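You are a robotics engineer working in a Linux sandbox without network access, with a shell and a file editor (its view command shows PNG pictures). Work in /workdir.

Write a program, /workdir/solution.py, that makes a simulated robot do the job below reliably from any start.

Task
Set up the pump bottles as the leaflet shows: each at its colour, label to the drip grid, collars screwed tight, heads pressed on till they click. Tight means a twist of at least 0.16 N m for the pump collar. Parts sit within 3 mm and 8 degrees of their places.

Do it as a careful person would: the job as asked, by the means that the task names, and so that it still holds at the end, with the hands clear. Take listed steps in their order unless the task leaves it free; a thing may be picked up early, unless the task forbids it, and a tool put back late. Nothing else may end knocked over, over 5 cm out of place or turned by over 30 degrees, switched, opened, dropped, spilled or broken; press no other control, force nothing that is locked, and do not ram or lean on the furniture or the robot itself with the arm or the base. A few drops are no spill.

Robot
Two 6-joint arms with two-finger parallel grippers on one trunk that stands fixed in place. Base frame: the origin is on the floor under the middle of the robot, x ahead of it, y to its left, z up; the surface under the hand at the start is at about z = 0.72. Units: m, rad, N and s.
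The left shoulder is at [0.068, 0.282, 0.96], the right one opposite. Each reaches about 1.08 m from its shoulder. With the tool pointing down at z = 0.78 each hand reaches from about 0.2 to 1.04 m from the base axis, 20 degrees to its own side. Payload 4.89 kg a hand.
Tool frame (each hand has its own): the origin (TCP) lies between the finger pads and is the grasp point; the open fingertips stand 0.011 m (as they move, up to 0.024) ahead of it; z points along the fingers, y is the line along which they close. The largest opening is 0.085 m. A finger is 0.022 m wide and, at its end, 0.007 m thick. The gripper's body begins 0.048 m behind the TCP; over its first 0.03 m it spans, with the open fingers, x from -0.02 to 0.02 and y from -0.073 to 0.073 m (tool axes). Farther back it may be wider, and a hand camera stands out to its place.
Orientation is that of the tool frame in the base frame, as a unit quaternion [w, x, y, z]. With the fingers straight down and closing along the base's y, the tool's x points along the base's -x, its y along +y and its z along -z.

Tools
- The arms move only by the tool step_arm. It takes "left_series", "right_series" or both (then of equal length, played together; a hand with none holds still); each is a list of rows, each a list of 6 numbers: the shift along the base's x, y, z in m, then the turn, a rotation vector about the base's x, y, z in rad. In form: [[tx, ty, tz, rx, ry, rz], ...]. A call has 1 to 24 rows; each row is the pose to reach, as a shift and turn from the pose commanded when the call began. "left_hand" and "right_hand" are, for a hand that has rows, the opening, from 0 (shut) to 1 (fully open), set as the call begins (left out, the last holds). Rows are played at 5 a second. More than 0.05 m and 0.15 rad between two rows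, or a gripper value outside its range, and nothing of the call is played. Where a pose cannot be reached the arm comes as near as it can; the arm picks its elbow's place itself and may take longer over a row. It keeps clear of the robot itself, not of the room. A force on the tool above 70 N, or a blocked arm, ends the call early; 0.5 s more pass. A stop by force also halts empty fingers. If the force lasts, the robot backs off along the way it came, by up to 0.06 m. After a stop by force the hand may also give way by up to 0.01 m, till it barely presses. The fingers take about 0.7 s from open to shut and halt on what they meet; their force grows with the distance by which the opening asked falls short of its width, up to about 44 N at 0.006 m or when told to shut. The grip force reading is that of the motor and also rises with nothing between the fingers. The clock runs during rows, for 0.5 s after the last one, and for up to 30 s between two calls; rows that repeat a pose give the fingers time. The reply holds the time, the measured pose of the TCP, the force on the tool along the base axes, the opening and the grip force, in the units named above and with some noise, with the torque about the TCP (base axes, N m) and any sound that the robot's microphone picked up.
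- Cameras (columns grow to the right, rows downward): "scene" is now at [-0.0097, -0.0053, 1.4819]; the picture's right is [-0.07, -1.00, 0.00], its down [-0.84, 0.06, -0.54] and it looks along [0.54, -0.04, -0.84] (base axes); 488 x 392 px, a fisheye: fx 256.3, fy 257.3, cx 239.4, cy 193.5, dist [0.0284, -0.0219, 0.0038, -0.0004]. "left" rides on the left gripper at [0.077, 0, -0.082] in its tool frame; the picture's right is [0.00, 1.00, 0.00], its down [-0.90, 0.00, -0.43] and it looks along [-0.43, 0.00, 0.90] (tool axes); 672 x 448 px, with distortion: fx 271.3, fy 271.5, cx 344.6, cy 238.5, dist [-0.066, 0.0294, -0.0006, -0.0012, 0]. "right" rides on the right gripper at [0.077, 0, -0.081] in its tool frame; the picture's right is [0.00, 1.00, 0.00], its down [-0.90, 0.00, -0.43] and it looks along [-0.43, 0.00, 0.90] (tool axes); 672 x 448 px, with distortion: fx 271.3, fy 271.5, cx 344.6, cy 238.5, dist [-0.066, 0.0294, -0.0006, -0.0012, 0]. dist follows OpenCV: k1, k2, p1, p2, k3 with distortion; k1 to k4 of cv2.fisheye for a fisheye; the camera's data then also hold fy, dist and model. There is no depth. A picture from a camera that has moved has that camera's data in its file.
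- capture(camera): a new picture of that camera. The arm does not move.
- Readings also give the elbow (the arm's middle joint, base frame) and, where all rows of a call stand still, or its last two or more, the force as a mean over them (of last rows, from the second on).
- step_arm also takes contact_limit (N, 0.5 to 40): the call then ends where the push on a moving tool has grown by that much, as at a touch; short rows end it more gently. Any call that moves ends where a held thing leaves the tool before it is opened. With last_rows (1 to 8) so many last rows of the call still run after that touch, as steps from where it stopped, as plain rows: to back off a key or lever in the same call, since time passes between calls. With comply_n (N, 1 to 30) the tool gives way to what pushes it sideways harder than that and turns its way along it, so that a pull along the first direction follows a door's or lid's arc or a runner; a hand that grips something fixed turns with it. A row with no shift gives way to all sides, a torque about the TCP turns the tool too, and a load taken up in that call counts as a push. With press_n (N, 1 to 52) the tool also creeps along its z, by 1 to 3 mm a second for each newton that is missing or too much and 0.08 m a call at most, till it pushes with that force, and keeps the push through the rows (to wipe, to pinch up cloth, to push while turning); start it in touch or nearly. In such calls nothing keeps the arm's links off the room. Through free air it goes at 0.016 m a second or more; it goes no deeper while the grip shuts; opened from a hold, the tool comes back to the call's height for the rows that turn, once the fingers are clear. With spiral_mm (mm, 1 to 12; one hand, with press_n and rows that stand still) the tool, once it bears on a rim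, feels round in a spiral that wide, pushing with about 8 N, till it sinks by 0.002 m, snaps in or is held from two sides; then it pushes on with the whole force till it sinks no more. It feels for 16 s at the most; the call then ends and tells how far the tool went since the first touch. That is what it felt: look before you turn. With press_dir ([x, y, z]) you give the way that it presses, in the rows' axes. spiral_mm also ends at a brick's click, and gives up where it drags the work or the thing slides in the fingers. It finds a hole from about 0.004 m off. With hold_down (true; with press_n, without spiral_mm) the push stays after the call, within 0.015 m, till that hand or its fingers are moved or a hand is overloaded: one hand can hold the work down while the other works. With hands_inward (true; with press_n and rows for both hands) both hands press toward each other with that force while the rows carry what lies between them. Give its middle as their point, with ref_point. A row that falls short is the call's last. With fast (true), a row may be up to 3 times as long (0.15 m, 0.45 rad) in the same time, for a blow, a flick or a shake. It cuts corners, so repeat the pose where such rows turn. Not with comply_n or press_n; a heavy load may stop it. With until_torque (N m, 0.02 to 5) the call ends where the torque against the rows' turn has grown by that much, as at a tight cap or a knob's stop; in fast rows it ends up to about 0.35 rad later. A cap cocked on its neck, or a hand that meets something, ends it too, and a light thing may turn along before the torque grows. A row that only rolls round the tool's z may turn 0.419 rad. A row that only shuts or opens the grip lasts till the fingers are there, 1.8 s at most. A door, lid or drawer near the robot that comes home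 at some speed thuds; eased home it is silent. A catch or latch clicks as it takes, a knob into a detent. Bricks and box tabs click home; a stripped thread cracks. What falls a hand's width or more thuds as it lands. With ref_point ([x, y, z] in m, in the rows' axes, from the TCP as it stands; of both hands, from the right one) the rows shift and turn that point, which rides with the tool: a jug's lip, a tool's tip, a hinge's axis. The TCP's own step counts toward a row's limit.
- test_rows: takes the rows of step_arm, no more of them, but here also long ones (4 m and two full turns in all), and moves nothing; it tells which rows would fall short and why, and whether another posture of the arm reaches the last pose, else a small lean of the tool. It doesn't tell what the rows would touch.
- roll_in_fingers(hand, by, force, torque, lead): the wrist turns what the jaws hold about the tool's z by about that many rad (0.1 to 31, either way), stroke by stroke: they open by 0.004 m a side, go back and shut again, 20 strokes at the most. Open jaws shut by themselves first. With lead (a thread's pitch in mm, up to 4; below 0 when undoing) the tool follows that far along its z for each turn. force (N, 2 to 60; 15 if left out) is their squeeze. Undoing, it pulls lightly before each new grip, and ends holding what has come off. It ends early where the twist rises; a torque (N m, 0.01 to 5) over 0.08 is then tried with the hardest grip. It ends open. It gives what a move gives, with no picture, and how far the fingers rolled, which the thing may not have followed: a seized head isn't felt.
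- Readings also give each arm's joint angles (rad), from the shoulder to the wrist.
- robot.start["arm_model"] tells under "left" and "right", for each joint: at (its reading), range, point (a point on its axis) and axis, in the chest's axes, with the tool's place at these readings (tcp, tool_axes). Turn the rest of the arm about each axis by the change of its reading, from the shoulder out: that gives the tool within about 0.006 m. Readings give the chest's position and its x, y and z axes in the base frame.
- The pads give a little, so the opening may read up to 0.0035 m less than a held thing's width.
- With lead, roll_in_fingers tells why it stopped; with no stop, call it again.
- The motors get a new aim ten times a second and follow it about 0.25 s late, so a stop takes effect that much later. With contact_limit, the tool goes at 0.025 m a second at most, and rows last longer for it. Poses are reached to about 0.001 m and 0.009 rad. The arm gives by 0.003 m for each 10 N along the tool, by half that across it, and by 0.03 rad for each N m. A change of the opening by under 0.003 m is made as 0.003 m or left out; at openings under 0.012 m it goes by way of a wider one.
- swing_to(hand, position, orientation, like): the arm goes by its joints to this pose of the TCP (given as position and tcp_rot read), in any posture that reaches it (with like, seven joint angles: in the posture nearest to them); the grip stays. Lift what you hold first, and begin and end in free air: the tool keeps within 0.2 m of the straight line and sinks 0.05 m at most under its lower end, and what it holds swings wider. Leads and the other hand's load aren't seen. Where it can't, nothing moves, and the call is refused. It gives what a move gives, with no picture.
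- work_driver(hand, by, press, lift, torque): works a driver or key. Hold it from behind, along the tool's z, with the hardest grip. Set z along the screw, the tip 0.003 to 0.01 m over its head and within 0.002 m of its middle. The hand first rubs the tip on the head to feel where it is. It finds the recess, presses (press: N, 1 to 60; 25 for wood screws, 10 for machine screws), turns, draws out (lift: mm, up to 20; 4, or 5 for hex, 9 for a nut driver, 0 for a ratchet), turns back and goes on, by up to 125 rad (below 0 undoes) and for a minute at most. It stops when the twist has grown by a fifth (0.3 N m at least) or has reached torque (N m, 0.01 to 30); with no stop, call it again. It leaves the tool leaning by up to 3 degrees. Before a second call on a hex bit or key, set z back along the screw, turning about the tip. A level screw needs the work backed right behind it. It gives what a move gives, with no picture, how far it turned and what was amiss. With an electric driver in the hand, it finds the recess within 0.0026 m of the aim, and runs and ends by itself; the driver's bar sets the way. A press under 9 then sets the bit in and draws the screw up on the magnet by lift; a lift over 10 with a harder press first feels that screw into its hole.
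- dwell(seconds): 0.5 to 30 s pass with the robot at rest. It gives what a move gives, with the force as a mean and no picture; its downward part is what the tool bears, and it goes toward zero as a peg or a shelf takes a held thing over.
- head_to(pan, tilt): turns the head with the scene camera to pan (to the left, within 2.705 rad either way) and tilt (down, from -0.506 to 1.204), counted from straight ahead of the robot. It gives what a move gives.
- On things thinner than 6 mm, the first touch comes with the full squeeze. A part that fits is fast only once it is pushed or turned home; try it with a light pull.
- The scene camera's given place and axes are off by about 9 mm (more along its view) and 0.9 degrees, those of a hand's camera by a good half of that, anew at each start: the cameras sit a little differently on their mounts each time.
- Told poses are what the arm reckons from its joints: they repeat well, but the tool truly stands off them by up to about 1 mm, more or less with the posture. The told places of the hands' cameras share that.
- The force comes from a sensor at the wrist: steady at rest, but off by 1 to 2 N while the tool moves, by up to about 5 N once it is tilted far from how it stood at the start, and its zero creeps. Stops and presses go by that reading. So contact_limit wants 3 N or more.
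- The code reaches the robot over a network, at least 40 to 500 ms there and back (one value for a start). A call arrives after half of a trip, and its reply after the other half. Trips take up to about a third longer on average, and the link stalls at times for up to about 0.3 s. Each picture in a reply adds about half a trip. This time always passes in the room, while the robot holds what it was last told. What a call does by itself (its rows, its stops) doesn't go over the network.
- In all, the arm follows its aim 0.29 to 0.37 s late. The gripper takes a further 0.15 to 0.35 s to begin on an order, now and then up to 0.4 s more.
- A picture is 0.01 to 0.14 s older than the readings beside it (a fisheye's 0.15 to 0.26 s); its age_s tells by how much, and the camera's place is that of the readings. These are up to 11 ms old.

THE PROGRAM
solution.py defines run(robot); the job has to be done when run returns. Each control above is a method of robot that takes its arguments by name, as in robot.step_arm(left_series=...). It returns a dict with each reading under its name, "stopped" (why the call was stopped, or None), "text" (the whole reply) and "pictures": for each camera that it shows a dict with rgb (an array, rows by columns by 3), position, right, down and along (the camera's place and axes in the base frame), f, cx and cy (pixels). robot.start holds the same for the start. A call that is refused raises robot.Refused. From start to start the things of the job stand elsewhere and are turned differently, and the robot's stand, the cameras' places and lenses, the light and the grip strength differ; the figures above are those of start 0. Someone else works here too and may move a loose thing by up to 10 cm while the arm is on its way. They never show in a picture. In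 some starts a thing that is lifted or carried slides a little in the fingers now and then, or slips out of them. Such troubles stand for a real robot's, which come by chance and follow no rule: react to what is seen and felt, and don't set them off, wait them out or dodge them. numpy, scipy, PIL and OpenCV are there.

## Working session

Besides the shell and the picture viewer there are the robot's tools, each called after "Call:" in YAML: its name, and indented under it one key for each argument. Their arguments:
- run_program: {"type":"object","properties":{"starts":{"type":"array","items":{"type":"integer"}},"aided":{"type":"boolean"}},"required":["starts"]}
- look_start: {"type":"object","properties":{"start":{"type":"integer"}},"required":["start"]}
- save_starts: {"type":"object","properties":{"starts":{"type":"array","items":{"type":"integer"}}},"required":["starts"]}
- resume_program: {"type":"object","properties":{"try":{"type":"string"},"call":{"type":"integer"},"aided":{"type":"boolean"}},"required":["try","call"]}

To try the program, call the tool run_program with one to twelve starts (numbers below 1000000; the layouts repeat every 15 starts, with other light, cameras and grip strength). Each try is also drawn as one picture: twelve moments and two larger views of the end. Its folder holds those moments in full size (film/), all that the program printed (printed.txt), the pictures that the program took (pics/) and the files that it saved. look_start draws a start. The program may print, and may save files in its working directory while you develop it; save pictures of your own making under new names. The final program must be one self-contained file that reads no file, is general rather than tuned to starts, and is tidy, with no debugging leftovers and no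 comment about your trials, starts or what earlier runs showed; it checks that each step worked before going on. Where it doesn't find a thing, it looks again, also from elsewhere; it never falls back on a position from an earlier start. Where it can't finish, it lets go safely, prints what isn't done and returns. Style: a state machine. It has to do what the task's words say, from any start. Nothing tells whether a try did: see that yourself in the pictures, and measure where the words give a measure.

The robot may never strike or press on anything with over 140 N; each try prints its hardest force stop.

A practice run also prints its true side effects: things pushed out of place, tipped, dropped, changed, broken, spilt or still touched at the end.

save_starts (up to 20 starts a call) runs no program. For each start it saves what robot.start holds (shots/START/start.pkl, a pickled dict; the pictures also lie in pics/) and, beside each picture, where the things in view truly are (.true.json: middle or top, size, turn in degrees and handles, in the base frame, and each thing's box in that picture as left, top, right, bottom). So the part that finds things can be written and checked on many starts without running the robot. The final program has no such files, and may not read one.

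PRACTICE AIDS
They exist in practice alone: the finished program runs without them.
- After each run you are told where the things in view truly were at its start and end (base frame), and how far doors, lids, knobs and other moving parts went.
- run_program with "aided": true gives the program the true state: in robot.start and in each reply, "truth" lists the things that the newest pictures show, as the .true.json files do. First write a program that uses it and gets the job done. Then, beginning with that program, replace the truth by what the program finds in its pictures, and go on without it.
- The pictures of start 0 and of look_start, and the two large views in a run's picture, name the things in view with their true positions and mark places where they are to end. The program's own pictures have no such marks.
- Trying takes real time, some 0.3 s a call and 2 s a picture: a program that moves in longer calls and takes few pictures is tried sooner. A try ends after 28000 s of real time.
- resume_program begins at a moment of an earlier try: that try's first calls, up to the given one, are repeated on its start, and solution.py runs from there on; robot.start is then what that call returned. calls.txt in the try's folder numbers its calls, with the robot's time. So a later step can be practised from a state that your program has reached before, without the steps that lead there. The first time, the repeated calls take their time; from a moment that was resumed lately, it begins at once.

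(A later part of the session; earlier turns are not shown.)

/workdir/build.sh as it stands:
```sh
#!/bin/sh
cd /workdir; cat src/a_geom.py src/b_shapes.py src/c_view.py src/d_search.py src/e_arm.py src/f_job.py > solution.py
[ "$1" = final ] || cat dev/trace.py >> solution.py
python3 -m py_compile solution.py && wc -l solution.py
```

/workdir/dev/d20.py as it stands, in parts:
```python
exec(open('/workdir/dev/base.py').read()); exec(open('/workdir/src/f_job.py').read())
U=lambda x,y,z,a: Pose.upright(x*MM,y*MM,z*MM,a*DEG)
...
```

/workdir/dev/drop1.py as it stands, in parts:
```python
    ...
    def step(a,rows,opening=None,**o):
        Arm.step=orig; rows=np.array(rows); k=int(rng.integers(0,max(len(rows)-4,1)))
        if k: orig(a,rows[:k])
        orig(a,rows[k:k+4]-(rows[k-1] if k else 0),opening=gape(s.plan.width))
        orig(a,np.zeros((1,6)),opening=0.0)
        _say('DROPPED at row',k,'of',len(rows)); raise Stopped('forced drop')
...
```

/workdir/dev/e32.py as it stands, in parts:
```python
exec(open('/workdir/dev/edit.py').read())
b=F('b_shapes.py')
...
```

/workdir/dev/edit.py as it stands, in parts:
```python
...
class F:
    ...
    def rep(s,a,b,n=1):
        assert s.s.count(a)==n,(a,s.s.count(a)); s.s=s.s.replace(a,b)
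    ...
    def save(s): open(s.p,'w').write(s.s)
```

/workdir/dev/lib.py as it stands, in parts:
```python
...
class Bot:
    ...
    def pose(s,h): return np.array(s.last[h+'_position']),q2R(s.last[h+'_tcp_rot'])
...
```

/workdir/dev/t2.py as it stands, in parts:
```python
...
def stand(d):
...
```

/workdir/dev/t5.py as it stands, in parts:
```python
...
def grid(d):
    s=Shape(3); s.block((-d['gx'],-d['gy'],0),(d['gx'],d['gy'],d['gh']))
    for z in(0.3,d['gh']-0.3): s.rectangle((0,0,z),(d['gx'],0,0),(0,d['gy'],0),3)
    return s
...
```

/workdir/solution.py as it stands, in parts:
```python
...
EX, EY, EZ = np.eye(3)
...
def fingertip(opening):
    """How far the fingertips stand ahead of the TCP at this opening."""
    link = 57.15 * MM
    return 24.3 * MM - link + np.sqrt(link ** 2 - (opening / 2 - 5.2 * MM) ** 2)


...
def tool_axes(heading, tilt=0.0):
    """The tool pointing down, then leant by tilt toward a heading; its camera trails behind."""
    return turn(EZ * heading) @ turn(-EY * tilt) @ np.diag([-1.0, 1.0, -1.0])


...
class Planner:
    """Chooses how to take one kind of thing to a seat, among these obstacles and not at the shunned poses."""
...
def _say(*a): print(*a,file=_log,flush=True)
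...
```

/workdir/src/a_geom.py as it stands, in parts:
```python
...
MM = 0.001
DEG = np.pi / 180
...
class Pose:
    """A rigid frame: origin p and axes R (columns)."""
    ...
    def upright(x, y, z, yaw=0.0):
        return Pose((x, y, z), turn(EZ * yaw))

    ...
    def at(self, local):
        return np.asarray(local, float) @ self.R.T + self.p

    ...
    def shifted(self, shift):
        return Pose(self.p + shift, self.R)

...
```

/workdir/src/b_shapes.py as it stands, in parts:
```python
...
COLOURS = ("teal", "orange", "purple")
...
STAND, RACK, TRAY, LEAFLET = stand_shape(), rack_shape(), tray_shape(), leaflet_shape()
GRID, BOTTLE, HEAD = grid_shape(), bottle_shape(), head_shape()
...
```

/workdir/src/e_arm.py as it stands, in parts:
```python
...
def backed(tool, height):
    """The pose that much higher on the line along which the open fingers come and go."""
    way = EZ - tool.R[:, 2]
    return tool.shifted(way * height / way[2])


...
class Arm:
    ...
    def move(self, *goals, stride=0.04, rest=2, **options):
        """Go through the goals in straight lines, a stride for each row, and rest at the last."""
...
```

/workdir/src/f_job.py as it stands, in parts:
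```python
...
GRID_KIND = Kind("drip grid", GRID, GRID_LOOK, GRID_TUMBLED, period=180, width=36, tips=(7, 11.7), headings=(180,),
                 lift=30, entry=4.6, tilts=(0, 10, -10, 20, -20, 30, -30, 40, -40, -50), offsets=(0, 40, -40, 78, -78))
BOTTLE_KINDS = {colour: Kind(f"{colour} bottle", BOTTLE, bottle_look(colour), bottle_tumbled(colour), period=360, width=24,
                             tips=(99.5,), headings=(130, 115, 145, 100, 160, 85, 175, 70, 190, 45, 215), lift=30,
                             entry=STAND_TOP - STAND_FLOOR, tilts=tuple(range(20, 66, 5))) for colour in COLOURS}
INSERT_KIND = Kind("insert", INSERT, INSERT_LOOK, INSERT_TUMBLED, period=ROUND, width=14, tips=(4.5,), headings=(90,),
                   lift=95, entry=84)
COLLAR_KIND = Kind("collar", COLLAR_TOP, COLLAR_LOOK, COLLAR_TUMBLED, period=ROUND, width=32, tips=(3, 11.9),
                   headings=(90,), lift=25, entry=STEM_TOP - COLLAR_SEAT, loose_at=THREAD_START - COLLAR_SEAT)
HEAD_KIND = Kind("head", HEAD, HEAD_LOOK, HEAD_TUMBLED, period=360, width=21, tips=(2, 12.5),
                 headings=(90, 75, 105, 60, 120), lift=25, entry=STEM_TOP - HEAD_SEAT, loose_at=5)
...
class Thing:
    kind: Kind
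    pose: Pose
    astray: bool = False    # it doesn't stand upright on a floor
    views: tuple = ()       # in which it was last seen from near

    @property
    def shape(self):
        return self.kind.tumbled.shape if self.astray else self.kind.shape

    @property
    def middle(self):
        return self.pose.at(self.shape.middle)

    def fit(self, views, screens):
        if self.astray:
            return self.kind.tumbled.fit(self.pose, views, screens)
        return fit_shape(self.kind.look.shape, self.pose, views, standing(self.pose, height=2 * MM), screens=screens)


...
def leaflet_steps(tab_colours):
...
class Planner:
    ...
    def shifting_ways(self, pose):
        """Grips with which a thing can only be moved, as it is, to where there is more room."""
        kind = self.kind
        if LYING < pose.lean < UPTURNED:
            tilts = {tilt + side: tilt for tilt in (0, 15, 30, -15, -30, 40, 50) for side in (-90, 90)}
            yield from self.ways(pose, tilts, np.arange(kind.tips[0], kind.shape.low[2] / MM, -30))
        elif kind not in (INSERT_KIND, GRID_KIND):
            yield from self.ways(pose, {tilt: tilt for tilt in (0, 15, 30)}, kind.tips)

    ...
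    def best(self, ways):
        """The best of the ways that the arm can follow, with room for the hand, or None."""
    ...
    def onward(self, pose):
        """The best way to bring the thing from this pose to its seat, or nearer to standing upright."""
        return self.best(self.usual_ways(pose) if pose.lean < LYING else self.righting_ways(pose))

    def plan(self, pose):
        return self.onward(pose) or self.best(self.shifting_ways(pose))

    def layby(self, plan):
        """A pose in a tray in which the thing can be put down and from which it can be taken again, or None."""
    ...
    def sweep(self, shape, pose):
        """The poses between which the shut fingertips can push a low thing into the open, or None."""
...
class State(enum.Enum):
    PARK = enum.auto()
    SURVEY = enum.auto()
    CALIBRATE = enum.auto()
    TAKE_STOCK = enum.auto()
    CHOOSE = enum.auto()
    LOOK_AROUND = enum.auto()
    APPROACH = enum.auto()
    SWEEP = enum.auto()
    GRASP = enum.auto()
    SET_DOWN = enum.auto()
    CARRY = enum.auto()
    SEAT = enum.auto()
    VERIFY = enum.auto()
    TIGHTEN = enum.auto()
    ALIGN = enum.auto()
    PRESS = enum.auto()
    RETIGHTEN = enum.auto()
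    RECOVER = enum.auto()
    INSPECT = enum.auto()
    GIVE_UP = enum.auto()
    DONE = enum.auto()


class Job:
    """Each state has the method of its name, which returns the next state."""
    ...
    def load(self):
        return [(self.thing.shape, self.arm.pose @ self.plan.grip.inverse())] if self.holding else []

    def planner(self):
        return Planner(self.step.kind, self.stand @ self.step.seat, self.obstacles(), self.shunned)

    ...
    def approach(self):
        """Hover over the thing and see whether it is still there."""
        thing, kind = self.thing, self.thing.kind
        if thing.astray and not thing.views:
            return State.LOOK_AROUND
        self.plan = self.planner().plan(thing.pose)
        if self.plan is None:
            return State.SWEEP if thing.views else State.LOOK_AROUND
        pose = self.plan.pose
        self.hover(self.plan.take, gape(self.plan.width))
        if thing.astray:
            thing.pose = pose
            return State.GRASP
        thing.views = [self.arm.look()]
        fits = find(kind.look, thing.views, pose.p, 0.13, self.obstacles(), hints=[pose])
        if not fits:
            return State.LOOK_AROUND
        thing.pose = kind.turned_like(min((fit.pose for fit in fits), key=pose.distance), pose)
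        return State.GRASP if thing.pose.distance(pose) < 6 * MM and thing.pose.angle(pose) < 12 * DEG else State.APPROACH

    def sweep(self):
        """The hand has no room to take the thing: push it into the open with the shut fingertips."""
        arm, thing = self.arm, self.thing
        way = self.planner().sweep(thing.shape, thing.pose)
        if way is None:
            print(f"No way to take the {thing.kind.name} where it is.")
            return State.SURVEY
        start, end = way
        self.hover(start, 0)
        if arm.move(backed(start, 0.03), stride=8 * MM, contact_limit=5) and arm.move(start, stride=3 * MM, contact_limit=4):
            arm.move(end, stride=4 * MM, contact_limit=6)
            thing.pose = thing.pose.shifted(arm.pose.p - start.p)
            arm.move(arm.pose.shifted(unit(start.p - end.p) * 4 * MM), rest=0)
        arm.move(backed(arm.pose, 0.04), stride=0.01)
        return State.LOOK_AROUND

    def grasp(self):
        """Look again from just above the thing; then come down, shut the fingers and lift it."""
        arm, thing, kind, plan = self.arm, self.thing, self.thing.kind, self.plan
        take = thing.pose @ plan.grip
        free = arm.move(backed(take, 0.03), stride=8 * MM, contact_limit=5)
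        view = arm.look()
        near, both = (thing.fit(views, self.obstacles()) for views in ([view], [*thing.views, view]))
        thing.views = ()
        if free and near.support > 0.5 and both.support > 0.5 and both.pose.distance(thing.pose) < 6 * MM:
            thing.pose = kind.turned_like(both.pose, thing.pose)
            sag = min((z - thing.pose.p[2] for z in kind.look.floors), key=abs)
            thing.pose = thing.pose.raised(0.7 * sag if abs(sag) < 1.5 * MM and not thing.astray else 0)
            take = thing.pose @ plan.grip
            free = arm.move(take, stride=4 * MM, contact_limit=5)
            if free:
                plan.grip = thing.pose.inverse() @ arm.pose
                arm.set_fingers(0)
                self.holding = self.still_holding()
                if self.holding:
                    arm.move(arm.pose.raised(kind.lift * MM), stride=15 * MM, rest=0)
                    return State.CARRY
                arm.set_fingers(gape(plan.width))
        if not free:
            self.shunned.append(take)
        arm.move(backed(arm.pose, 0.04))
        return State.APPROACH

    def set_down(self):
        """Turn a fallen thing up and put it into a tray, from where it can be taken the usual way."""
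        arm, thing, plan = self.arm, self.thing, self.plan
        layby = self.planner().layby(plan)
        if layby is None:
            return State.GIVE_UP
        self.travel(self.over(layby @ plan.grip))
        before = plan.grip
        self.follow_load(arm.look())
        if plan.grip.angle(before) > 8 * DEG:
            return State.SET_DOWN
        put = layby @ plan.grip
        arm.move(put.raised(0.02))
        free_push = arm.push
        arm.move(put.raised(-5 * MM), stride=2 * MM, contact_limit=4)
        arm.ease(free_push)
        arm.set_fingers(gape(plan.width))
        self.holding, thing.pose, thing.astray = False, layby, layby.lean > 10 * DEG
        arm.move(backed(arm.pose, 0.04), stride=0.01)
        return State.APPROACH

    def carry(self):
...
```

```bash
cd /workdir; cat src/a_geom.py src/b_shapes.py
```

```text
"""Sets up the pump bottles in their stand: drip grid, bottles, inserts, collars and heads.

The left arm does the work and finds everything with its own camera. Things are spotted by their
colours and placed by fitting their known shapes to the edges in the pictures.
"""

import enum
import itertools
from collections import Counter
from copy import copy
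from dataclasses import dataclass, replace
from functools import cached_property, lru_cache

import cv2
import numpy as np
from scipy.optimize import least_squares
from scipy.spatial.distance import cdist
from scipy.spatial.transform import Rotation

MM = 0.001
DEG = np.pi / 180
EX, EY, EZ = np.eye(3)


# ----------------------------------------------------------------------------------------------
# Geometry
# ----------------------------------------------------------------------------------------------

def unit(v):
    return v / np.maximum(np.linalg.norm(v, axis=-1, keepdims=True), 1e-12)


def turn(vector):
    return cv2.Rodrigues(np.asarray(vector, float))[0]


def turn_of(matrix):
    return Rotation.from_matrix(matrix).as_rotvec()


def ramp(value, low, high):
    return np.clip((value - low) / (high - low), 0, 1)


def wrap(angle, period=2 * np.pi):
    return (angle + period / 2) % period - period / 2


def lattice(xs, ys, zs):
    return np.stack(np.meshgrid(xs, ys, zs), -1).reshape(-1, 3).astype(float)


class Pose:
    """A rigid frame: origin p and axes R (columns)."""

    def __init__(self, p=(0, 0, 0), R=np.eye(3)):
        self.p, self.R = np.array(p, float), np.array(R, float)

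    @staticmethod
    def upright(x, y, z, yaw=0.0):
        return Pose((x, y, z), turn(EZ * yaw))

    def __matmul__(self, other):
        return Pose(self.at(other.p), self.R @ other.R)

    def inverse(self):
        return Pose(-self.p @ self.R, self.R.T)

    def at(self, local):
        return np.asarray(local, float) @ self.R.T + self.p

    def local(self, points):
        return (np.asarray(points, float) - self.p) @ self.R

    def shifted(self, shift):
        return Pose(self.p + shift, self.R)

    def raised(self, height):
        return self.shifted(EZ * height)

    def spun(self, angle):
        """Turned about the vertical through its own origin."""
        return Pose(self.p, turn(EZ * angle) @ self.R)

    def twisted(self, twist):
        """Moved by a twist: the shift of the base's origin, then a rotation vector."""
        spin, at = twist[3:], self.p
        return Pose(at + twist[:3] + np.cross(spin, at), turn(spin) @ self.R)

    @property
    def yaw(self):
        return np.arctan2(self.R[1, 0] - self.R[0, 1], self.R[0, 0] + self.R[1, 1])

    @property
    def lean(self):
        return np.arccos(np.clip(self.R[2, 2], -1, 1))

    def distance(self, other):
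        return np.linalg.norm(self.p - other.p)

    def level_distance(self, other):
        return np.linalg.norm(self.p[:2] - other.p[:2])

    def angle(self, other):
        return np.linalg.norm(turn_of(self.R @ other.R.T))


def slide(direction, spread):
    """A freedom of a fit: a shift along a direction, with its expected spread."""
    return np.r_[direction, 0, 0, 0] * spread


def swing(axis, pivot, spread):
    """A freedom of a fit: a turn about an axis through a pivot, with its expected spread."""
    return np.r_[np.cross(pivot, axis), axis] * spread


# ----------------------------------------------------------------------------------------------
# Shapes: edges to look for, and solids that hide them (given in mm)
# ----------------------------------------------------------------------------------------------

class Shape:
    def __init__(self, spacing=2.0):
        self.spacing = spacing * MM             # between the points of an edge
        self.grain = max(spacing, 4) * MM       # between the points of its skin
        self.points, self.tangents, self.facings = np.zeros((3, 0, 3))
        self.radii = np.zeros(0)
        self.solids, self.hollows = [], []
        self.low, self.high = np.full(3, np.inf), np.full(3, -np.inf)

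    def _add(self, points, tangents, radius=0.0, facing=(0, 0, 0)):
        self.points = np.vstack([self.points, points])
        self.tangents = np.vstack([self.tangents, np.broadcast_to(tangents, points.shape)])
        self.facings = np.vstack([self.facings, np.broadcast_to(facing, points.shape)])
        self.radii = np.r_[self.radii, np.full(len(points), radius)]

    def line(self, a, b, radius=0.0, facing=(0, 0, 0)):
        """A sharp edge or, with a radius, the outlines of a rod (of its quarter that faces one way)."""
        a, b = np.array(a) * MM, np.array(b) * MM
        n = max(1, int(np.linalg.norm(b - a) / self.spacing + 0.37))
        points = a + np.outer((np.arange(n) + 1) / (n + 1), b - a)
        for side in ((1, -1) if radius else (0,)):
            self._add(points, unit(b - a), side * radius * MM, facing)

    def rectangle(self, middle, a, b, trim=1.0):
        middle, a, b = (np.array(v, float) for v in (middle, a, b))
        for along, across in ((a, b), (b, a)):
            along = along - unit(along) * trim
            for side in (-1, 1):
                self.line(middle + side * across - along, middle + side * across + along)

    def circle(self, z, radius, rounding=0.0, upward=1):
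        """A sharp circular edge or, with a rounding, the outlines of the rounded upper or lower edge of a drum."""
        n = max(16, 4 * int(1.57 * radius * MM / self.spacing + 0.63))
        angle = (np.arange(n) + 0.5) * 2 * np.pi / n
        outward = np.c_[np.cos(angle), np.sin(angle), np.zeros(n)]
        points = (outward * (radius - rounding) + EZ * (z - upward * rounding)) * MM
        for side in ((1, -1) if rounding else (0,)):
            self._add(points, np.cross(EZ, outward), side * rounding * MM, abs(side) * unit(outward + EZ * upward))

    def _solid(self, depth, low, high, hollow):
        (self.hollows if hollow else self.solids).append(depth)
        if not hollow:
            self.low, self.high = np.minimum(self.low, low), np.maximum(self.high, high)

    def block(self, low, high, rounding=0.0, hollow=False):
        low, high, r = np.array(low) * MM, np.array(high) * MM, rounding * MM

        def depth(p):
            q = np.abs(p - (low + high) / 2) - (high - low) / 2 + r
            return r - np.linalg.norm(np.maximum(q, 0), axis=-1) - np.minimum(q.max(-1), 0)
        self._solid(depth, low, high, hollow)

    def rounded_block(self, low, high, rounding):
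        """A solid block with its outline."""
        self.block(low, high, rounding)
        middle, half = np.add(low, high) / 2, np.subtract(high, low) / 2 - rounding
        for axis, first, second in itertools.product(range(3), (-1, 1), (-1, 1)):
            facing, along = np.roll([0, first, second], axis), np.eye(3)[axis]
            self.line(middle + (facing - along) * half, middle + (facing + along) * half, rounding, unit(facing))

    def drum(self, z0, z1, radius, rounding=0.0, hollow=False):
        z0, z1, radius, r = z0 * MM, z1 * MM, radius * MM, rounding * MM

        def depth(p):
            a = np.hypot(p[..., 0], p[..., 1]) - radius + r
            b = np.abs(p[..., 2] - (z0 + z1) / 2) - (z1 - z0) / 2 + r
            return r - np.hypot(np.maximum(a, 0), np.maximum(b, 0)) - np.minimum(np.maximum(a, b), 0)
        self._solid(depth, (-radius, -radius, z0), (radius, radius, z1), hollow)

    def rounded_drum(self, z0, z1, radius, rounding):
        """A solid drum with its outline."""
        self.drum(z0, z1, radius, rounding)
        self.circle(z0, radius, rounding, -1)
        self.circle(z1, radius, rounding, 1)
        self.line((0, 0, z0 + rounding), (0, 0, z1 - rounding), radius)

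    def wedge(self, low, high):
        """The half of a block that lies under the slope from its lower front edge to its upper back edge."""
        low, high = np.array(low) * MM, np.array(high) * MM
        self.block(low / MM, high / MM)
        self.hollows.append(lambda p: (p - low) @ unit(np.cross(EX, high - low)))

    def depth(self, points):
        """How deep points lie inside the shape; below zero, how far outside."""
        depth = np.max([solid(points) for solid in self.solids], axis=0)
        for hollow in self.hollows:
            depth = np.minimum(depth, -hollow(points))
        return depth

    @property
    def middle(self):
        return (self.low + self.high) / 2

    @cached_property
    def skin(self):
        """Points spread over the shape's surface."""
        points = lattice(*(np.linspace(a, b, int((b - a) / self.grain) + 2) for a, b in zip(self.low, self.high)))
        return points[np.abs(self.depth(points) - self.grain / 4) < self.grain / 2]

    def edges(self, eye):
        """The edge points that show from a point of the shape's own frame, and their directions."""
        sight = eye - self.points
        sight = sight - self.tangents * np.sum(sight * self.tangents, 1, keepdims=True)
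        sine = np.clip(np.abs(self.radii) / np.linalg.norm(sight, axis=1), 0, 1)[:, None]
        aside = np.cross(self.tangents, unit(sight)) * np.sign(self.radii)[:, None]
        outward = aside * np.sqrt(1 - sine ** 2) + unit(sight) * sine
        points = self.points + np.abs(self.radii)[:, None] * outward
        shown = np.sum((outward - 0.7 * self.facings) * self.facings, 1) >= 0
        shown &= ~self.hides(points, eye, -0.15 * MM)
        return points[shown], self.tangents[shown]

    def hides(self, points, eye, margin):
        """Which points have this shape, grown by a margin, between them and the eye."""
        ray = eye - points
        ray = np.where(np.abs(ray) < 1e-9, 1e-9, ray)
        pad = max(margin, 0)
        a, b = (self.low - pad - points) / ray, (self.high + pad - points) / ray
        near, far = np.maximum(np.minimum(a, b).max(1), 0), np.minimum(np.maximum(a, b).min(1), 1)
        crossing = np.flatnonzero(near < far)
        steps = near[crossing, None] + (far - near)[crossing, None] * np.linspace(0, 1, 28) ** 1.6
        depth = self.depth(points[crossing, None] + steps[..., None] * ray[crossing, None])
        hidden = np.zeros(len(points), bool)
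        hidden[crossing] = depth.max(1) > -margin
        return hidden


class Assembly:
    """Shapes that move as one, each with its pose in their common frame."""

    def __init__(self, parts):
        self.parts = parts
        self.middle = np.mean([place.at(shape.middle) for shape, place in parts], 0)

    def edges(self, eye):
        edges = [shape.edges(place.local(eye)) for shape, place in self.parts]
        points = np.vstack([place.at(points) for (_, place), (points, _) in zip(self.parts, edges)])
        tangents = np.vstack([tangents @ place.R.T for (_, place), (_, tangents) in zip(self.parts, edges)])
        owners = np.repeat(np.arange(len(edges)), [len(points) for points, _ in edges])
        shown = np.ones(len(points), bool)
        for number, (shape, place) in enumerate(self.parts):
            others = shown & (owners != number)
            shown[others] = ~shape.hides(place.local(points[others]), place.local(eye), 0.6 * MM)
        return points[shown], tangents[shown]


# ----------------------------------------------------------------------------------------------
# The things of the job. Each stands on its frame's origin; label, spout and grid face its -y.
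# ----------------------------------------------------------------------------------------------

TABLE_Z = 0.720
TRAY_Z = TABLE_Z + 4 * MM
RACK_Z = TABLE_Z + 93 * MM
POCKET_X = (-75.0, 0.0, 75.0)
POCKET_Y = 32.15
GRID_Y = -43.0
STAND_FLOOR = 12.0
STAND_TOP = 40.0
BAR_PITCH = 9.31
BOTTLE_HEIGHT = 114.0
COLLAR_SEAT, THREAD_START = 102.0, 110.8
HEAD_SEAT, STEM_TOP = 136.0, 145.0
THREAD_LEAD = 3 * MM / (2 * np.pi)
RACK_SPAN = 130.0
COLOURS = ("teal", "orange", "purple")


def stand_shape():
    s = Shape(4)
    s.block((-117, -2, 0), (117, 69, STAND_TOP))
    s.block((-117, -68.7, 0), (117, 69, STAND_FLOOR))
    s.block((-100.5, GRID_Y - 23.5, 0), (100.5, GRID_Y + 23.5, 16.6))
    s.block((-95.8, GRID_Y - 18.8, STAND_FLOOR), (95.8, GRID_Y + 18.8, 30), hollow=True)
    for x in POCKET_X:
        s.block((x - 23.2, POCKET_Y - 23.2, STAND_FLOOR), (x + 23.2, POCKET_Y + 23.2, 60), hollow=True)
        s.rectangle((x, POCKET_Y, STAND_TOP), (23.2, 0, 0), (0, 23.2, 0))
        s.rectangle((x, 1.87, STAND_TOP + 0.2), (20, 0, 0), (0, 4.27, 0))
        s.line((x - 19, -2.4, 24.4), (x + 19, -2.4, 24.4))
        for side in (-20, 20):
            s.line((x + side, -2.4, 24.4), (x + side, -2.4, STAND_TOP))
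    s.line((-117, 69, STAND_TOP), (117, 69, STAND_TOP))
    for side in (-117, 117):
        s.line((side, -2, STAND_TOP), (side, 69, STAND_TOP))
        s.line((side, -68.7, STAND_FLOOR), (side, -2, STAND_FLOOR))
    s.rectangle((0, GRID_Y, 16.6), (95.8, 0, 0), (0, 18.8, 0))
    s.rectangle((0, GRID_Y, 16.6), (100.5, 0, 0), (0, 23.5, 0))
    return s


def grid_shape():
    s = Shape(6)
    s.rounded_block((-94, -18.1, 0), (94, 18.1, 13.8), 2.5)
    for x in np.arange(-9, 10) * BAR_PITCH:
        s.rectangle((x, 0, 13.8), (2.35, 0, 0), (0, 15.5, 0))
    return s


def bottle_shape():
    s = Shape(3)
    s.rounded_block((-22.55, -22.55, 0), (22.55, 22.55, 98.2), 5.4)
    s.rectangle((0, -22.7, 64), (16.6, 0, 0), (0, 0, 21.15))
    s.spacing = 1.5 * MM
    s.drum(97, BOTTLE_HEIGHT, 12)
    s.drum(98, 120, 8, hollow=True)
    s.circle(BOTTLE_HEIGHT, 8)
    s.circle(BOTTLE_HEIGHT - 0.3, 12)
    s.line((0, 0, 100), (0, 0, 113), 12)
    return s


def insert_shape(whole=True):
    """Its origin is under the flange, where it hangs in the rack or in a bottle."""
    s = Shape(1.5)
    for bottom, top, radius in ((0, 3, 12), (0, 17, 7), (14, 31, 3.5), (-29, 2, 7.25), (-84, -26, 2.3)):
        if whole or bottom >= 0:
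            s.rounded_drum(bottom, top, radius, 1)
    return s


def collar_shape(whole=True):
    """Its side mirrors what is around it, so an upright one is best placed by its top alone."""
    s = Shape(1.5)
    s.drum(0, 17, 15.15)
    s.drum(-1, 30, 7.3, hollow=True)
    s.circle(17, 15.15)
    s.circle(17, 7.3)
    if whole:
        s.drum(0, 16, 16.1)
        s.drum(-1, 15, 12.6, hollow=True)
        s.circle(0, 16.1)
        s.circle(0, 12.6)
    return s


def head_shape():
    s = Shape(1.5)
    s.drum(0, 17, 10.35, 1.25)
    s.circle(17, 10.35, 1.25, 1)
    s.circle(0, 10.35, 0.5, -1)
    s.line((0, 0, 0), (0, 0, 15.75), 10.35)
    s.block((-2.8, -27, 10.4), (2.8, 0, 16), 2.8)
    s.line((0, -11, 13.2), (0, -23.5, 13.2), 2.8)
    s.line((0, -24, 12.9), (0, -27.5, 10.25), 2.8)
    s.line((-2.5, -28.4, 10.25), (2.5, -28.4, 10.25))
    return s


def rack_shape():
    """The bridge in which the inserts hang; its origin is on its top."""
    s = Shape()
    s.block((-95, -18, -12), (95, 18, -1.5))
    for side in (-91, 91):
        s.block((side - 4, -18, -89), (side + 4, 18, -1.5))
    return s


def tray_shape():
    """Its rim."""
    s = Shape(4)
    s.block((-120, -140, 0), (120, 140, 15.5))
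    s.block((-116, -136, -5), (116, 136, 40), hollow=True)
    s.rectangle((0, 0, 15.7), (120, 0, 0), (0, 140, 0), trim=12)
    return s


def leaflet_shape():
    """A card that leans back; its origin is under its foot."""
    s = Shape(10)
    s.wedge((-210, 0, 0), (210, 153, 265))
    s.rectangle((0, 76.5, 133.5), (210, 0, 0), (0, 76.5, 131.5))
    return s


def fingertip(opening):
    """How far the fingertips stand ahead of the TCP at this opening."""
    link = 57.15 * MM
    return 24.3 * MM - link + np.sqrt(link ** 2 - (opening / 2 - 5.2 * MM) ** 2)


@lru_cache
def gripper_shape(opening, with_camera=False):
    """In the tool's frame."""
    s = Shape()
    if with_camera:
        s.block((30, -25, -115), (100, 25, -65))
    half, tip = opening / 2 / MM, fingertip(opening) / MM
    for side in (-1, 1):
        for width, inner, outer, back, front in ((11, half, half + 7.5, tip - 38, tip),
                                                 (8, half + 1, half + 13.5, tip - 50, tip - 7),
                                                 (19, half + 2, half + 17, tip - 60, tip - 42),
                                                 (19, min(half + 2, half / 2 + 9), 70, tip - 100, tip - 54)):
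            s.block((-width, min(side * inner, side * outer), back), (width, max(side * inner, side * outer), front))
    s.block((-30, -40, -130), (30, 40, -68))
    return s


STAND, RACK, TRAY, LEAFLET = stand_shape(), rack_shape(), tray_shape(), leaflet_shape()
GRID, BOTTLE, HEAD = grid_shape(), bottle_shape(), head_shape()
INSERT, INSERT_TOP = insert_shape(), insert_shape(whole=False)
COLLAR, COLLAR_TOP = collar_shape(), collar_shape(whole=False)
```

```bash
cd /workdir; cat dev/edit.py; python3 -c "
import json,glob
f=sorted(glob.glob('shots/13/pics/*scene*.true.json'))[0]
d=json.load(open(f)); print(type(d)); print(json.dumps(d)[:2500])"
```

```text
import re
class F:
    def __init__(s,p): s.p='/workdir/src/'+p; s.s=open(s.p).read()
    def rep(s,a,b,n=1):
        assert s.s.count(a)==n,(a,s.s.count(a)); s.s=s.s.replace(a,b)
    def method(s,name,new):
        m=re.search(r'(    @staticmethod\n|    @property\n)?    def %s\(.*?(?=\n    def |\n    @|\n    # ----|\n\ndef |\n\n@|\n\n[A-Zc])'%name,s.s,re.S); assert m,name
        s.s=s.s[:m.start()]+new+s.s[m.end()+(0 if new else 1):]
    def func(s,name,new):
        m=re.search(r'^def %s\(.*?(?=\n\n\n)'%name,s.s,re.S|re.M); assert m,name
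        s.s=s.s[:m.start()]+new.rstrip('\n')+s.s[m.end():]
    def save(s): open(s.p,'w').write(s.s)
<class 'dict'>
{"time_s": 0.0, "things": [{"name": "bamboo bottle stand", "centre": [0.71, 0.115, 0.74], "size": [0.234, 0.138, 0.04], "yaw": -115.0, "tilt": 0, "foot_top_z": [0.72, 0.76], "box": [238, 190, 305, 242]}, {"name": "teal bottle", "centre": [0.975, 0.305, 0.781], "size": [0.045, 0.045, 0.114], "yaw": -135.0, "tilt": 0, "foot_top_z": [0.724, 0.838], "box": [239, 151, 250, 174]}, {"name": "pump insert", "centre": [0.568, -0.101, 0.786], "size": [0.024, 0.024, 0.115], "yaw": -135.0, "tilt": 0, "foot_top_z": [0.729, 0.844], "box": [319, 235, 329, 255]}, {"name": "orange bottle", "centre": [0.924, 0.253, 0.781], "size": [0.045, 0.045, 0.114], "yaw": -135.0, "tilt": 0, "foot_top_z": [0.724, 0.838], "box": [246, 159, 259, 183]}, {"name": "pump insert", "centre": [0.522, -0.147, 0.786], "size": [0.024, 0.024, 0.115], "yaw": -135.0, "tilt": 0, "foot_top_z": [0.729, 0.844], "box": [331, 248, 341, 268]}, {"name": "purple bottle", "centre": [1.026, 0.357, 0.781], "size": [0.045, 0.045, 0.114], "yaw": -135.0, "tilt": 0, "foot_top_z": [0.724, 0.838], "box": [230, 144, 242, 164]}, {"name": "pump insert", "centre": [0.476, -0.193, 0.786], "size": [0.024, 0.024, 0.115], "yaw": -135.0, "tilt": 0, "foot_top_z": [0.729, 0.844], "box": [341, 262, 353, 281]}, {"name": "drip grid", "centre": [0.889, 0.389, 0.731], "size": [0.19, 0.036, 0.014], "yaw": -135.0, "tilt": 0, "foot_top_z": [0.724, 0.738], "box": [211, 167, 234, 191]}, {"name": "pump collar", "centre": [0.506, -0.035, 0.732], "size": [0.032, 0.032, 0.017], "yaw": -135.0, "tilt": 0, "foot_top_z": [0.724, 0.741], "box": [295, 260, 305, 270]}, {"name": "pump head", "centre": [0.45, 0.021, 0.733], "size": [0.021, 0.04, 0.018],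 "yaw": -135.0, "tilt": 0, "foot_top_z": [0.724, 0.741], "box": [278, 270, 288, 278]}, {"name": "pump collar", "centre": [0.458, -0.083, 0.732], "size": [0.032, 0.032, 0.017], "yaw": -135.0, "tilt": 0, "foot_top_z": [0.724, 0.741], "box": [307, 274, 317, 284]}, {"name": "pump head", "centre": [0.402, -0.027, 0.733], "size": [0.021, 0.04, 0.018], "yaw": -135.0, "tilt": 0, "foot_top_z": [0.724, 0.741], "box": [289, 285, 299, 293]}, {"name": "pump collar", "centre": [0.41, -0.131, 0.732], "size": [0.032, 0.032, 0.017], "yaw": -135.0, "tilt": 0, "foot_top_z": [0.724, 0.741], "box": [318, 288, 329, 300]}, {"name": "pump head", "centre": [0.354, -0.075, 0.733], "size": [0.021, 0.04, 0.018], "yaw": -135.0, "tilt": 0, "foot_top_z": [0.724, 0.741], "box": [300, 300, 312, 310]}, {"name": "pump bottle leaflet", "cen
```

```bash
cd /workdir; cp -r src backup/src_043; cat > dev/e44.py <<'E'
exec(open('/workdir/dev/edit.py').read())
f=F('f_job.py')
f.rep('''    views: tuple = ()       # in which it was last seen from near
''','''    views: tuple = ()       # in which it was last seen from near
    in_the_way: bool = False
''')
f.rep('''    def plan(self, pose):
        return self.onward(pose) or self.best(self.shifting_ways(pose))
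''','''    def aside(self, pose):
        return self.best(self.shifting_ways(pose))

    def plan(self, pose):
        return self.onward(pose) or self.aside(pose)
''')
f.rep("{tilt: tilt for tilt in (0, 15, 30)}, kind.tips)","{tilt: tilt for tilt in (0, 15, 30, 45)}, kind.tips)")
f.rep('''    SWEEP = enum.auto()
''','''    SWEEP = enum.auto()
    MAKE_ROOM = enum.auto()
''')
f.rep('''        self.plan = self.planner().plan(thing.pose)
''','''        self.plan = self.planner().aside(thing.pose) if thing.in_the_way else self.planner().plan(thing.pose)
''')
f.rep('''            print(f"No way to take the {thing.kind.name} where it is.")
            return State.SURVEY
''','''            return State.MAKE_ROOM
''')
f.rep('''    def grasp(self):
''','''    def make_room(self):
        """The thing can't be pushed either: carry a neighbour that hems it in to a free place."""
        hemmed = self.thing
        for thing in sorted(self.loose, key=lambda thing: np.linalg.norm(thing.middle - hemmed.middle)):
            if thing is not hemmed and cdist(thing.skin, hemmed.skin).min() < 40 * MM:
                self.step, self.thing = next(step for step in self.steps if step.kind is thing.kind and not step.done), thing
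                if self.planner().aside(thing.pose):
                    thing.in_the_way = True
                    return State.APPROACH
        print(f"No way to take the {hemmed.kind.name} where it is.")
        return State.SURVEY

    def grasp(self):
''')
f.rep('''    def fit(self, views, screens):
        if self.astray:''','''    @property
    def skin(self):
        return self.pose.at(self.shape.skin)

    def fit(self, views, screens):
        if self.astray:''')
f.rep('''        self.holding, thing.pose, thing.astray = False, layby, layby.lean > 10 * DEG
        arm.move(backed(arm.pose, 0.04), stride=0.01)
        return State.APPROACH
''','''        self.holding = thing.in_the_way = False
        thing.pose, thing.astray = layby, layby.lean > 10 * DEG
        arm.move(backed(arm.pose, 0.04), stride=0.01)
        return State.CHOOSE
''')
f.rep('''        """Turn a fallen thing up and put it into a tray, from where it can be taken the usual way."""''','''        """Put the thing into a tray, turned up if it had fallen, from where it can be taken the usual way."""''')
f.save()
E
python3 dev/e44.py
cat > dev/d21.py <<'E'
exec(open('/workdir/dev/base.py').read()); exec(open('/workdir/src/f_job.py').read())
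def world(s):
    T={}
    for f in sorted(glob.glob(f'/workdir/shots/{s}/pics/*.true.json')):
        for t in json.load(open(f))['things']: T[(t['name'],tuple(t['centre']))]=t
    return list(T.values())
def job(s):
    j=Job.__new__(Job); j.visits=Counter(); j.furniture=[]; j.holes=[]; j.loose=[]; j.shunned=[]; j.holding=False; j.thing=None
    j.steps=leaflet_steps(COLOURS)
    for t in world(s):
        n=t['name']; P=lambda z,dy=0: Pose.upright(*t['centre'][:2],z,(t['yaw']+dy)*DEG)
        if 'stand' in n: j.stand=P(0.72)
        elif 'leaflet' in n: j.furniture.append((LEAFLET,P(0.72)@Pose((0,-0.0765,0))))
        elif 'tray' in n: j.furniture.append((TRAY,P(0.72,0 if t['size'][0]<t['size'][1] else 90)))
        elif n.endswith('bottle'): j.loose.append(Thing(BOTTLE_KINDS[n.split()[0]],P(0.724)))
        elif 'grid' in n: j.loose.append(Thing(GRID_KIND,P(0.724)))
        elif 'insert' in n: j.loose.append(Thing(INSERT_KIND,P(0.813))); j.holes.append(j.loose[-1].pose.p)
        elif 'collar' in n: j.loose.append(Thing(COLLAR_KIND,P(0.724)))
        elif 'head' in n: j.loose.append(Thing(HEAD_KIND,P(0.724)@Pose((0,0.009,0))))
    return j
if __name__=='__main__':
  for s in map(int,sys.argv[2:]):
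    j=job(s); grid=[t for t in j.loose if t.kind is GRID_KIND][0]
    mid=np.mean([t.pose.p for t in j.loose if t.kind.shape is BOTTLE],0); n=grid.pose.R[:,1]; d=(mid-grid.pose.p)@n; n=n*np.sign(d)
    grid.pose=grid.pose.shifted(n*(abs(d)-0.0406-float(sys.argv[1])*MM))
    out=[len(j.furniture),len(j.loose)]; t0=time.time()
    for k in range(4):
        j.step,j.thing=j.steps[0],grid
        p=j.planner().plan(grid.pose)
        if p: out.append('take cost %.0f'%p.cost); break
        if j.planner().sweep(grid.shape,grid.pose): out.append('sweep'); break
        if j.make_room() is not State.APPROACH: out.append('FAIL'); break
        p=j.planner().aside(j.thing.pose); l=j.planner().layby(p); out.append((j.thing.kind.name,(j.thing.pose.p[:2]*1e3).round().tolist(),(l.p[:2]*1e3).round().tolist())); j.thing.pose=l
    print(s,'%.0fs'%(time.time()-t0),out,flush=True)
E
(python3 dev/d21.py 7 0 1 2 3 4 5 6 > /tmp/a.txt 2>&1 &  python3 dev/d21.py 7 7 8 9 10 11 12 13 14 > /tmp/b.txt 2>&1; wait); cat /tmp/a.txt /tmp/b.txt
```

```text
0 4s [1, 13, 'sweep']
1 12s [2, 13, ('teal bottle', [966.0, 251.0], [809.0, 305.0]), 'take cost 7']
2 5s [2, 13, 'sweep']
3 3s [1, 13, 'sweep']
4 15s [2, 13, 'sweep']
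5 0s [2, 13, 'take cost 10']
6 13s [2, 13, ('teal bottle', [976.0, 267.0], [824.0, 332.0]), 'take cost 6']
7 4s [1, 13, 'sweep']
8 7s [2, 13, 'sweep']
9 4s [2, 13, 'sweep']
10 1s [2, 13, 'take cost 17']
11 5s [2, 13, ('teal bottle', [1063.0, 285.0], [899.0, 310.0]), ('orange bottle', [1023.0, 224.0], [938.0, 368.0]), 'take cost 13']
12 7s [1, 13, 'sweep']
13 10s [2, 13, 'sweep']
14 11s [2, 13, 'sweep']
```

```bash
cd /workdir; cat > dev/dragh.py <<'E'


# ---- dev: first push the grid up to the bottles
_ap,_ch=Job.approach,Job.choose; _seen=set()
def _approach(s):
    k=s.thing.kind
    if k in _seen or k is not GRID_KIND: return _ap(s)
    st=_ap(s)
    if st is not State.GRASP: return st
    _seen.add(k)
    gap,sweeps={0:(6,1),1:(6,1),2:(8,0),3:(8,0)}[int(np.argmin(np.abs(np.array([706,724,710,767])-s.stand.p[0]*1e3)))]
    _say('HARNESS',gap,sweeps)
    mid=np.mean([t.pose.p for t in s.loose if t.kind.shape is BOTTLE],0); n=s.thing.pose.R[:,1]; d=(mid-s.thing.pose.p)@n; n=n*np.sign(d)
    start=Pose(s.thing.pose.p-n*0.0335+EZ*0.004,tool_axes(np.arctan2(n[1],n[0])+np.pi/2))@Pose(-EZ*fingertip(0))
    start=Pose(s.thing.pose.p-n*0.0335+EZ*0.004+EZ*0.005,tool_axes(np.arctan2(n[1],n[0]),25*DEG))@Pose(-EZ*fingertip(0))
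    end=start.shifted(n*(abs(d)-0.0406-gap*MM+0.0044))
    keep=Planner.sweep; Planner.sweep=lambda *a:(start,end)
    try: return s.sweep()
    finally: Planner.sweep=keep if sweeps else lambda *a:None
Job.approach=_approach
Job.choose=lambda s: State.DONE if all(t.done for t in s.steps[:4]) else _ch(s)
E
./build.sh; cat dev/dragh.py >> solution.py; python3 -m py_compile solution.py
```

```text
2038 solution.py
```

Call:
run_program:
  starts: [34,36,28,18]

```text
start 34: the program ran to its end; ended at 277 s after 106 calls; force stops 0; side effects: none; picture: runs/044_start34/film.png
truly, at the start (base frame, m): bamboo bottle stand middle [0.706, 0.196, 0.74], turned -118.0 degrees; teal bottle middle [0.953, 0.365, 0.781], turned -130.0 degrees; pump insert middle [0.565, -0.035, 0.786], turned -137.0 degrees; orange bottle middle [0.907, 0.309, 0.781], turned -130.0 degrees; pump insert middle [0.517, -0.079, 0.786], turned -137.0 degrees; purple bottle middle [1.0, 0.42, 0.781], turned -130.0 degrees; pump insert middle [0.47, -0.123, 0.786], turned -137.0 degrees; drip grid middle [0.862, 0.442, 0.731], turned -130.0 degrees; pump collar middle [0.506, 0.034, 0.732], turned -137.0 degrees; pump head middle [0.452, 0.092, 0.733], turned -137.0 degrees; pump collar middle [0.456, -0.013, 0.732], turned -137.0 degrees; pump head middle [0.402, 0.046, 0.733], turned -137.0 degrees; pump collar middle [0.406, -0.059, 0.732], turned -137.0 degrees; pump head middle [0.352, 0.0, 0.733], turned -137.0 degrees; pump parts tray middle [0.46, -0.016, 0.766], turned -137.0 degrees; pump bottle leaflet middle [0.868, -0.035, 0.853], turned -139.0 degrees
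truly, at the end (base frame, m): bamboo bottle stand middle [0.706, 0.196, 0.74], turned -118.0 degrees; teal bottle middle [0.77, 0.247, 0.789], turned -119.0 degrees; pump insert middle [0.565, -0.035, 0.786], turned -137.0 degrees; orange bottle middle [0.734, 0.181, 0.789], turned -118.0 degrees; pump insert middle [0.517, -0.079, 0.786], turned -137.0 degrees; purple bottle middle [0.699, 0.114, 0.789], turned -119.0 degrees; pump insert middle [0.47, -0.123, 0.786], turned -137.0 degrees; drip grid middle [0.668, 0.216, 0.739], turned -118.0 degrees; pump collar middle [0.506, 0.034, 0.732], turned -137.0 degrees; pump head middle [0.452, 0.092, 0.733], turned -137.0 degrees; pump collar middle [0.456, -0.013, 0.732], turned -137.0 degrees; pump head middle [0.402, 0.046, 0.733], turned -137.0 degrees; pump collar middle [0.406, -0.059, 0.732], turned -137.0 degrees; pump head middle [0.352, 0.0, 0.733], turned -137.0 degrees; pump bottle leaflet middle [0.868, -0.035, 0.853], turned -139.0 degrees; pump parts tray middle [0.46, -0.016, 0.766], turned -137.0 degrees
Not done: insert in the teal bottle; insert in the orange bottle; insert in the purple bottle; collar tight on the teal bottle; collar tight on the orange bottle; collar tight on the purple bottle; head clicked onto the teal bottle; head clicked onto the orange bottle; head clicked onto the purple bottle

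start 36: the program ran to its end; ended at 314 s after 122 calls; force stops 0; side effects: none; picture: runs/044_start36/film.png
truly, at the start (base frame, m): bamboo bottle stand middle [0.724, 0.122, 0.74], turned -122.0 degrees; teal bottle middle [0.976, 0.267, 0.781], turned -138.0 degrees; pump insert middle [0.6, -0.131, 0.786], turned -133.0 degrees; orange bottle middle [0.921, 0.219, 0.781], turned -138.0 degrees; pump insert middle [0.556, -0.179, 0.786], turned -133.0 degrees; purple bottle middle [1.03, 0.316, 0.781], turned -138.0 degrees; pump insert middle [0.512, -0.227, 0.786], turned -133.0 degrees; drip grid middle [0.896, 0.357, 0.731], turned -138.0 degrees; pump collar middle [0.536, -0.068, 0.732], turned -133.0 degrees; pump head middle [0.477, -0.014, 0.733], turned -133.0 degrees; pump collar middle [0.49, -0.118, 0.732], turned -133.0 degrees; pump head middle [0.431, -0.064, 0.733], turned -133.0 degrees; pump collar middle [0.444, -0.168, 0.732], turned -133.0 degrees; pump head middle [0.385, -0.115, 0.733], turned -133.0 degrees; pump parts tray middle [0.493, -0.122, 0.766], turned -133.0 degrees; empty bottle tray middle [0.936, 0.312, 0.728], turned -138.0 degrees
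truly, at the end (base frame, m): bamboo bottle stand middle [0.724, 0.122, 0.74], turned -122.0 degrees; teal bottle middle [0.791, 0.169, 0.789], turned -122.0 degrees; pump insert middle [0.6, -0.131, 0.786], turned -133.0 degrees; orange bottle middle [0.751, 0.105, 0.789], turned -122.0 degrees; pump insert middle [0.556, -0.179, 0.786], turned -133.0 degrees; purple bottle middle [0.711, 0.041, 0.789], turned -122.0 degrees; pump insert middle [0.512, -0.227, 0.786], turned -133.0 degrees; drip grid middle [0.688, 0.145, 0.739], turned 58.0 degrees; pump collar middle [0.536, -0.068, 0.732], turned -133.0 degrees; pump head middle [0.477, -0.014, 0.733], turned -133.0 degrees; pump collar middle [0.49, -0.118, 0.732], turned -133.0 degrees; pump head middle [0.431, -0.064, 0.733], turned -133.0 degrees; pump collar middle [0.444, -0.168, 0.732], turned -133.0 degrees; pump head middle [0.385, -0.115, 0.733], turned -133.0 degrees; pump parts tray middle [0.493, -0.122, 0.766], turned -133.0 degrees; pump bottle leaflet middle [0.967, -0.129, 0.853], turned -132.0 degrees
Not done: insert in the teal bottle; insert in the orange bottle; insert in the purple bottle; collar tight on the teal bottle; collar tight on the orange bottle; collar tight on the purple bottle; head clicked onto the teal bottle; head clicked onto the orange bottle; head clicked onto the purple bottle

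start 28: the program ran to its end; ended at 285 s after 124 calls; force stops 0; side effects: none; picture: runs/044_start28/film.png
truly, at the start (base frame, m): bamboo bottle stand middle [0.71, 0.115, 0.74], turned -115.0 degrees; teal bottle middle [0.975, 0.305, 0.781], turned -135.0 degrees; pump insert middle [0.568, -0.101, 0.786], turned -135.0 degrees; orange bottle middle [0.924, 0.253, 0.781], turned -135.0 degrees; pump insert middle [0.522, -0.147, 0.786], turned -135.0 degrees; purple bottle middle [1.026, 0.357, 0.781], turned -135.0 degrees; pump insert middle [0.476, -0.193, 0.786], turned -135.0 degrees; drip grid middle [0.889, 0.389, 0.731], turned -135.0 degrees; pump collar middle [0.506, -0.035, 0.732], turned -135.0 degrees; pump head middle [0.45, 0.021, 0.733], turned -135.0 degrees; pump collar middle [0.458, -0.083, 0.732], turned -135.0 degrees; pump head middle [0.402, -0.027, 0.733], turned -135.0 degrees; pump collar middle [0.41, -0.131, 0.732], turned -135.0 degrees; pump head middle [0.354, -0.075, 0.733], turned -135.0 degrees; pump bottle leaflet middle [0.884, -0.096, 0.853], turned -130.0 degrees; pump parts tray middle [0.462, -0.087, 0.766], turned -135.0 degrees
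truly, at the end (base frame, m): bamboo bottle stand middle [0.71, 0.115, 0.74], turned -115.0 degrees; teal bottle middle [0.771, 0.17, 0.789], turned -116.0 degrees; pump insert middle [0.568, -0.101, 0.786], turned -135.0 degrees; orange bottle middle [0.739, 0.101, 0.789], turned -115.0 degrees; pump insert middle [0.522, -0.147, 0.786], turned -135.0 degrees; purple bottle middle [0.708, 0.034, 0.789], turned -115.0 degrees; pump insert middle [0.476, -0.193, 0.786], turned -135.0 degrees; drip grid middle [0.671, 0.134, 0.739], turned 65.0 degrees; pump collar middle [0.506, -0.035, 0.732], turned -135.0 degrees; pump head middle [0.45, 0.021, 0.733], turned -135.0 degrees; pump collar middle [0.458, -0.083, 0.732], turned -135.0 degrees; pump head middle [0.402, -0.027, 0.733], turned -135.0 degrees; pump collar middle [0.41, -0.131, 0.732], turned -135.0 degrees; pump head middle [0.354, -0.075, 0.733], turned -135.0 degrees; pump bottle leaflet middle [0.884, -0.096, 0.853], turned -130.0 degrees; pump parts tray middle [0.462, -0.087, 0.766], turned -135.0 degrees
Not done: insert in the teal bottle; insert in the orange bottle; insert in the purple bottle; collar tight on the teal bottle; collar tight on the orange bottle; collar tight on the purple bottle; head clicked onto the teal bottle; head clicked onto the orange bottle; head clicked onto the purple bottle

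start 18: the program ran to its end; ended at 335 s after 146 calls; force stops 0; side effects: none; picture: runs/044_start18/film.png
truly, at the start (base frame, m): bamboo bottle stand middle [0.767, 0.151, 0.74], turned -136.0 degrees; teal bottle middle [1.069, 0.353, 0.781], turned -134.0 degrees; pump insert middle [0.674, -0.061, 0.786], turned -132.0 degrees; orange bottle middle [1.018, 0.3, 0.781], turned -134.0 degrees; pump insert middle [0.631, -0.11, 0.786], turned -132.0 degrees; purple bottle middle [1.119, 0.405, 0.781], turned -134.0 degrees; pump insert middle [0.588, -0.158, 0.786], turned -132.0 degrees; drip grid middle [0.982, 0.436, 0.731], turned -134.0 degrees; pump collar middle [0.609, 0.001, 0.732], turned -132.0 degrees; pump head middle [0.55, 0.054, 0.733], turned -132.0 degrees; pump collar middle [0.565, -0.029, 0.732], turned -21.0 degrees; pump head middle [0.504, 0.003, 0.733], turned -132.0 degrees; pump collar middle [0.519, -0.101, 0.732], turned -132.0 degrees; pump parts tray middle [0.568, -0.053, 0.766], turned -132.0 degrees
truly, at the end (base frame, m): bamboo bottle stand middle [0.767, 0.151, 0.74], turned -136.0 degrees; teal bottle middle [0.843, 0.18, 0.789], turned -136.0 degrees; pump insert middle [0.674, -0.061, 0.786], turned -132.0 degrees; orange bottle middle [0.789, 0.128, 0.789], turned -136.0 degrees; pump insert middle [0.631, -0.11, 0.786], turned -132.0 degrees; purple bottle middle [0.735, 0.076, 0.789], turned -136.0 degrees; pump insert middle [0.588, -0.158, 0.786], turned -132.0 degrees; drip grid middle [0.737, 0.182, 0.739], turned 44.0 degrees; pump collar middle [0.609, 0.001, 0.732], turned -132.0 degrees; pump head middle [0.55, 0.054, 0.733], turned -132.0 degrees; pump collar middle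 [0.565, -0.029, 0.732], turned -21.0 degrees; pump head middle [0.504, 0.003, 0.733], turned -132.0 degrees; pump collar middle [0.519, -0.101, 0.732], turned -132.0 degrees; pump head middle [0.459, -0.048, 0.733], turned -132.0 degrees; pump bottle leaflet middle [1.042, -0.012, 0.853], turned -127.0 degrees; pump parts tray middle [0.568, -0.053, 0.766], turned -132.0 degrees
Not done: insert in the teal bottle; insert in the orange bottle; insert in the purple bottle; collar tight on the teal bottle; collar tight on the orange bottle; collar tight on the purple bottle; head clicked onto the teal bottle; head clicked onto the orange bottle; head clicked onto the purple bottle
```

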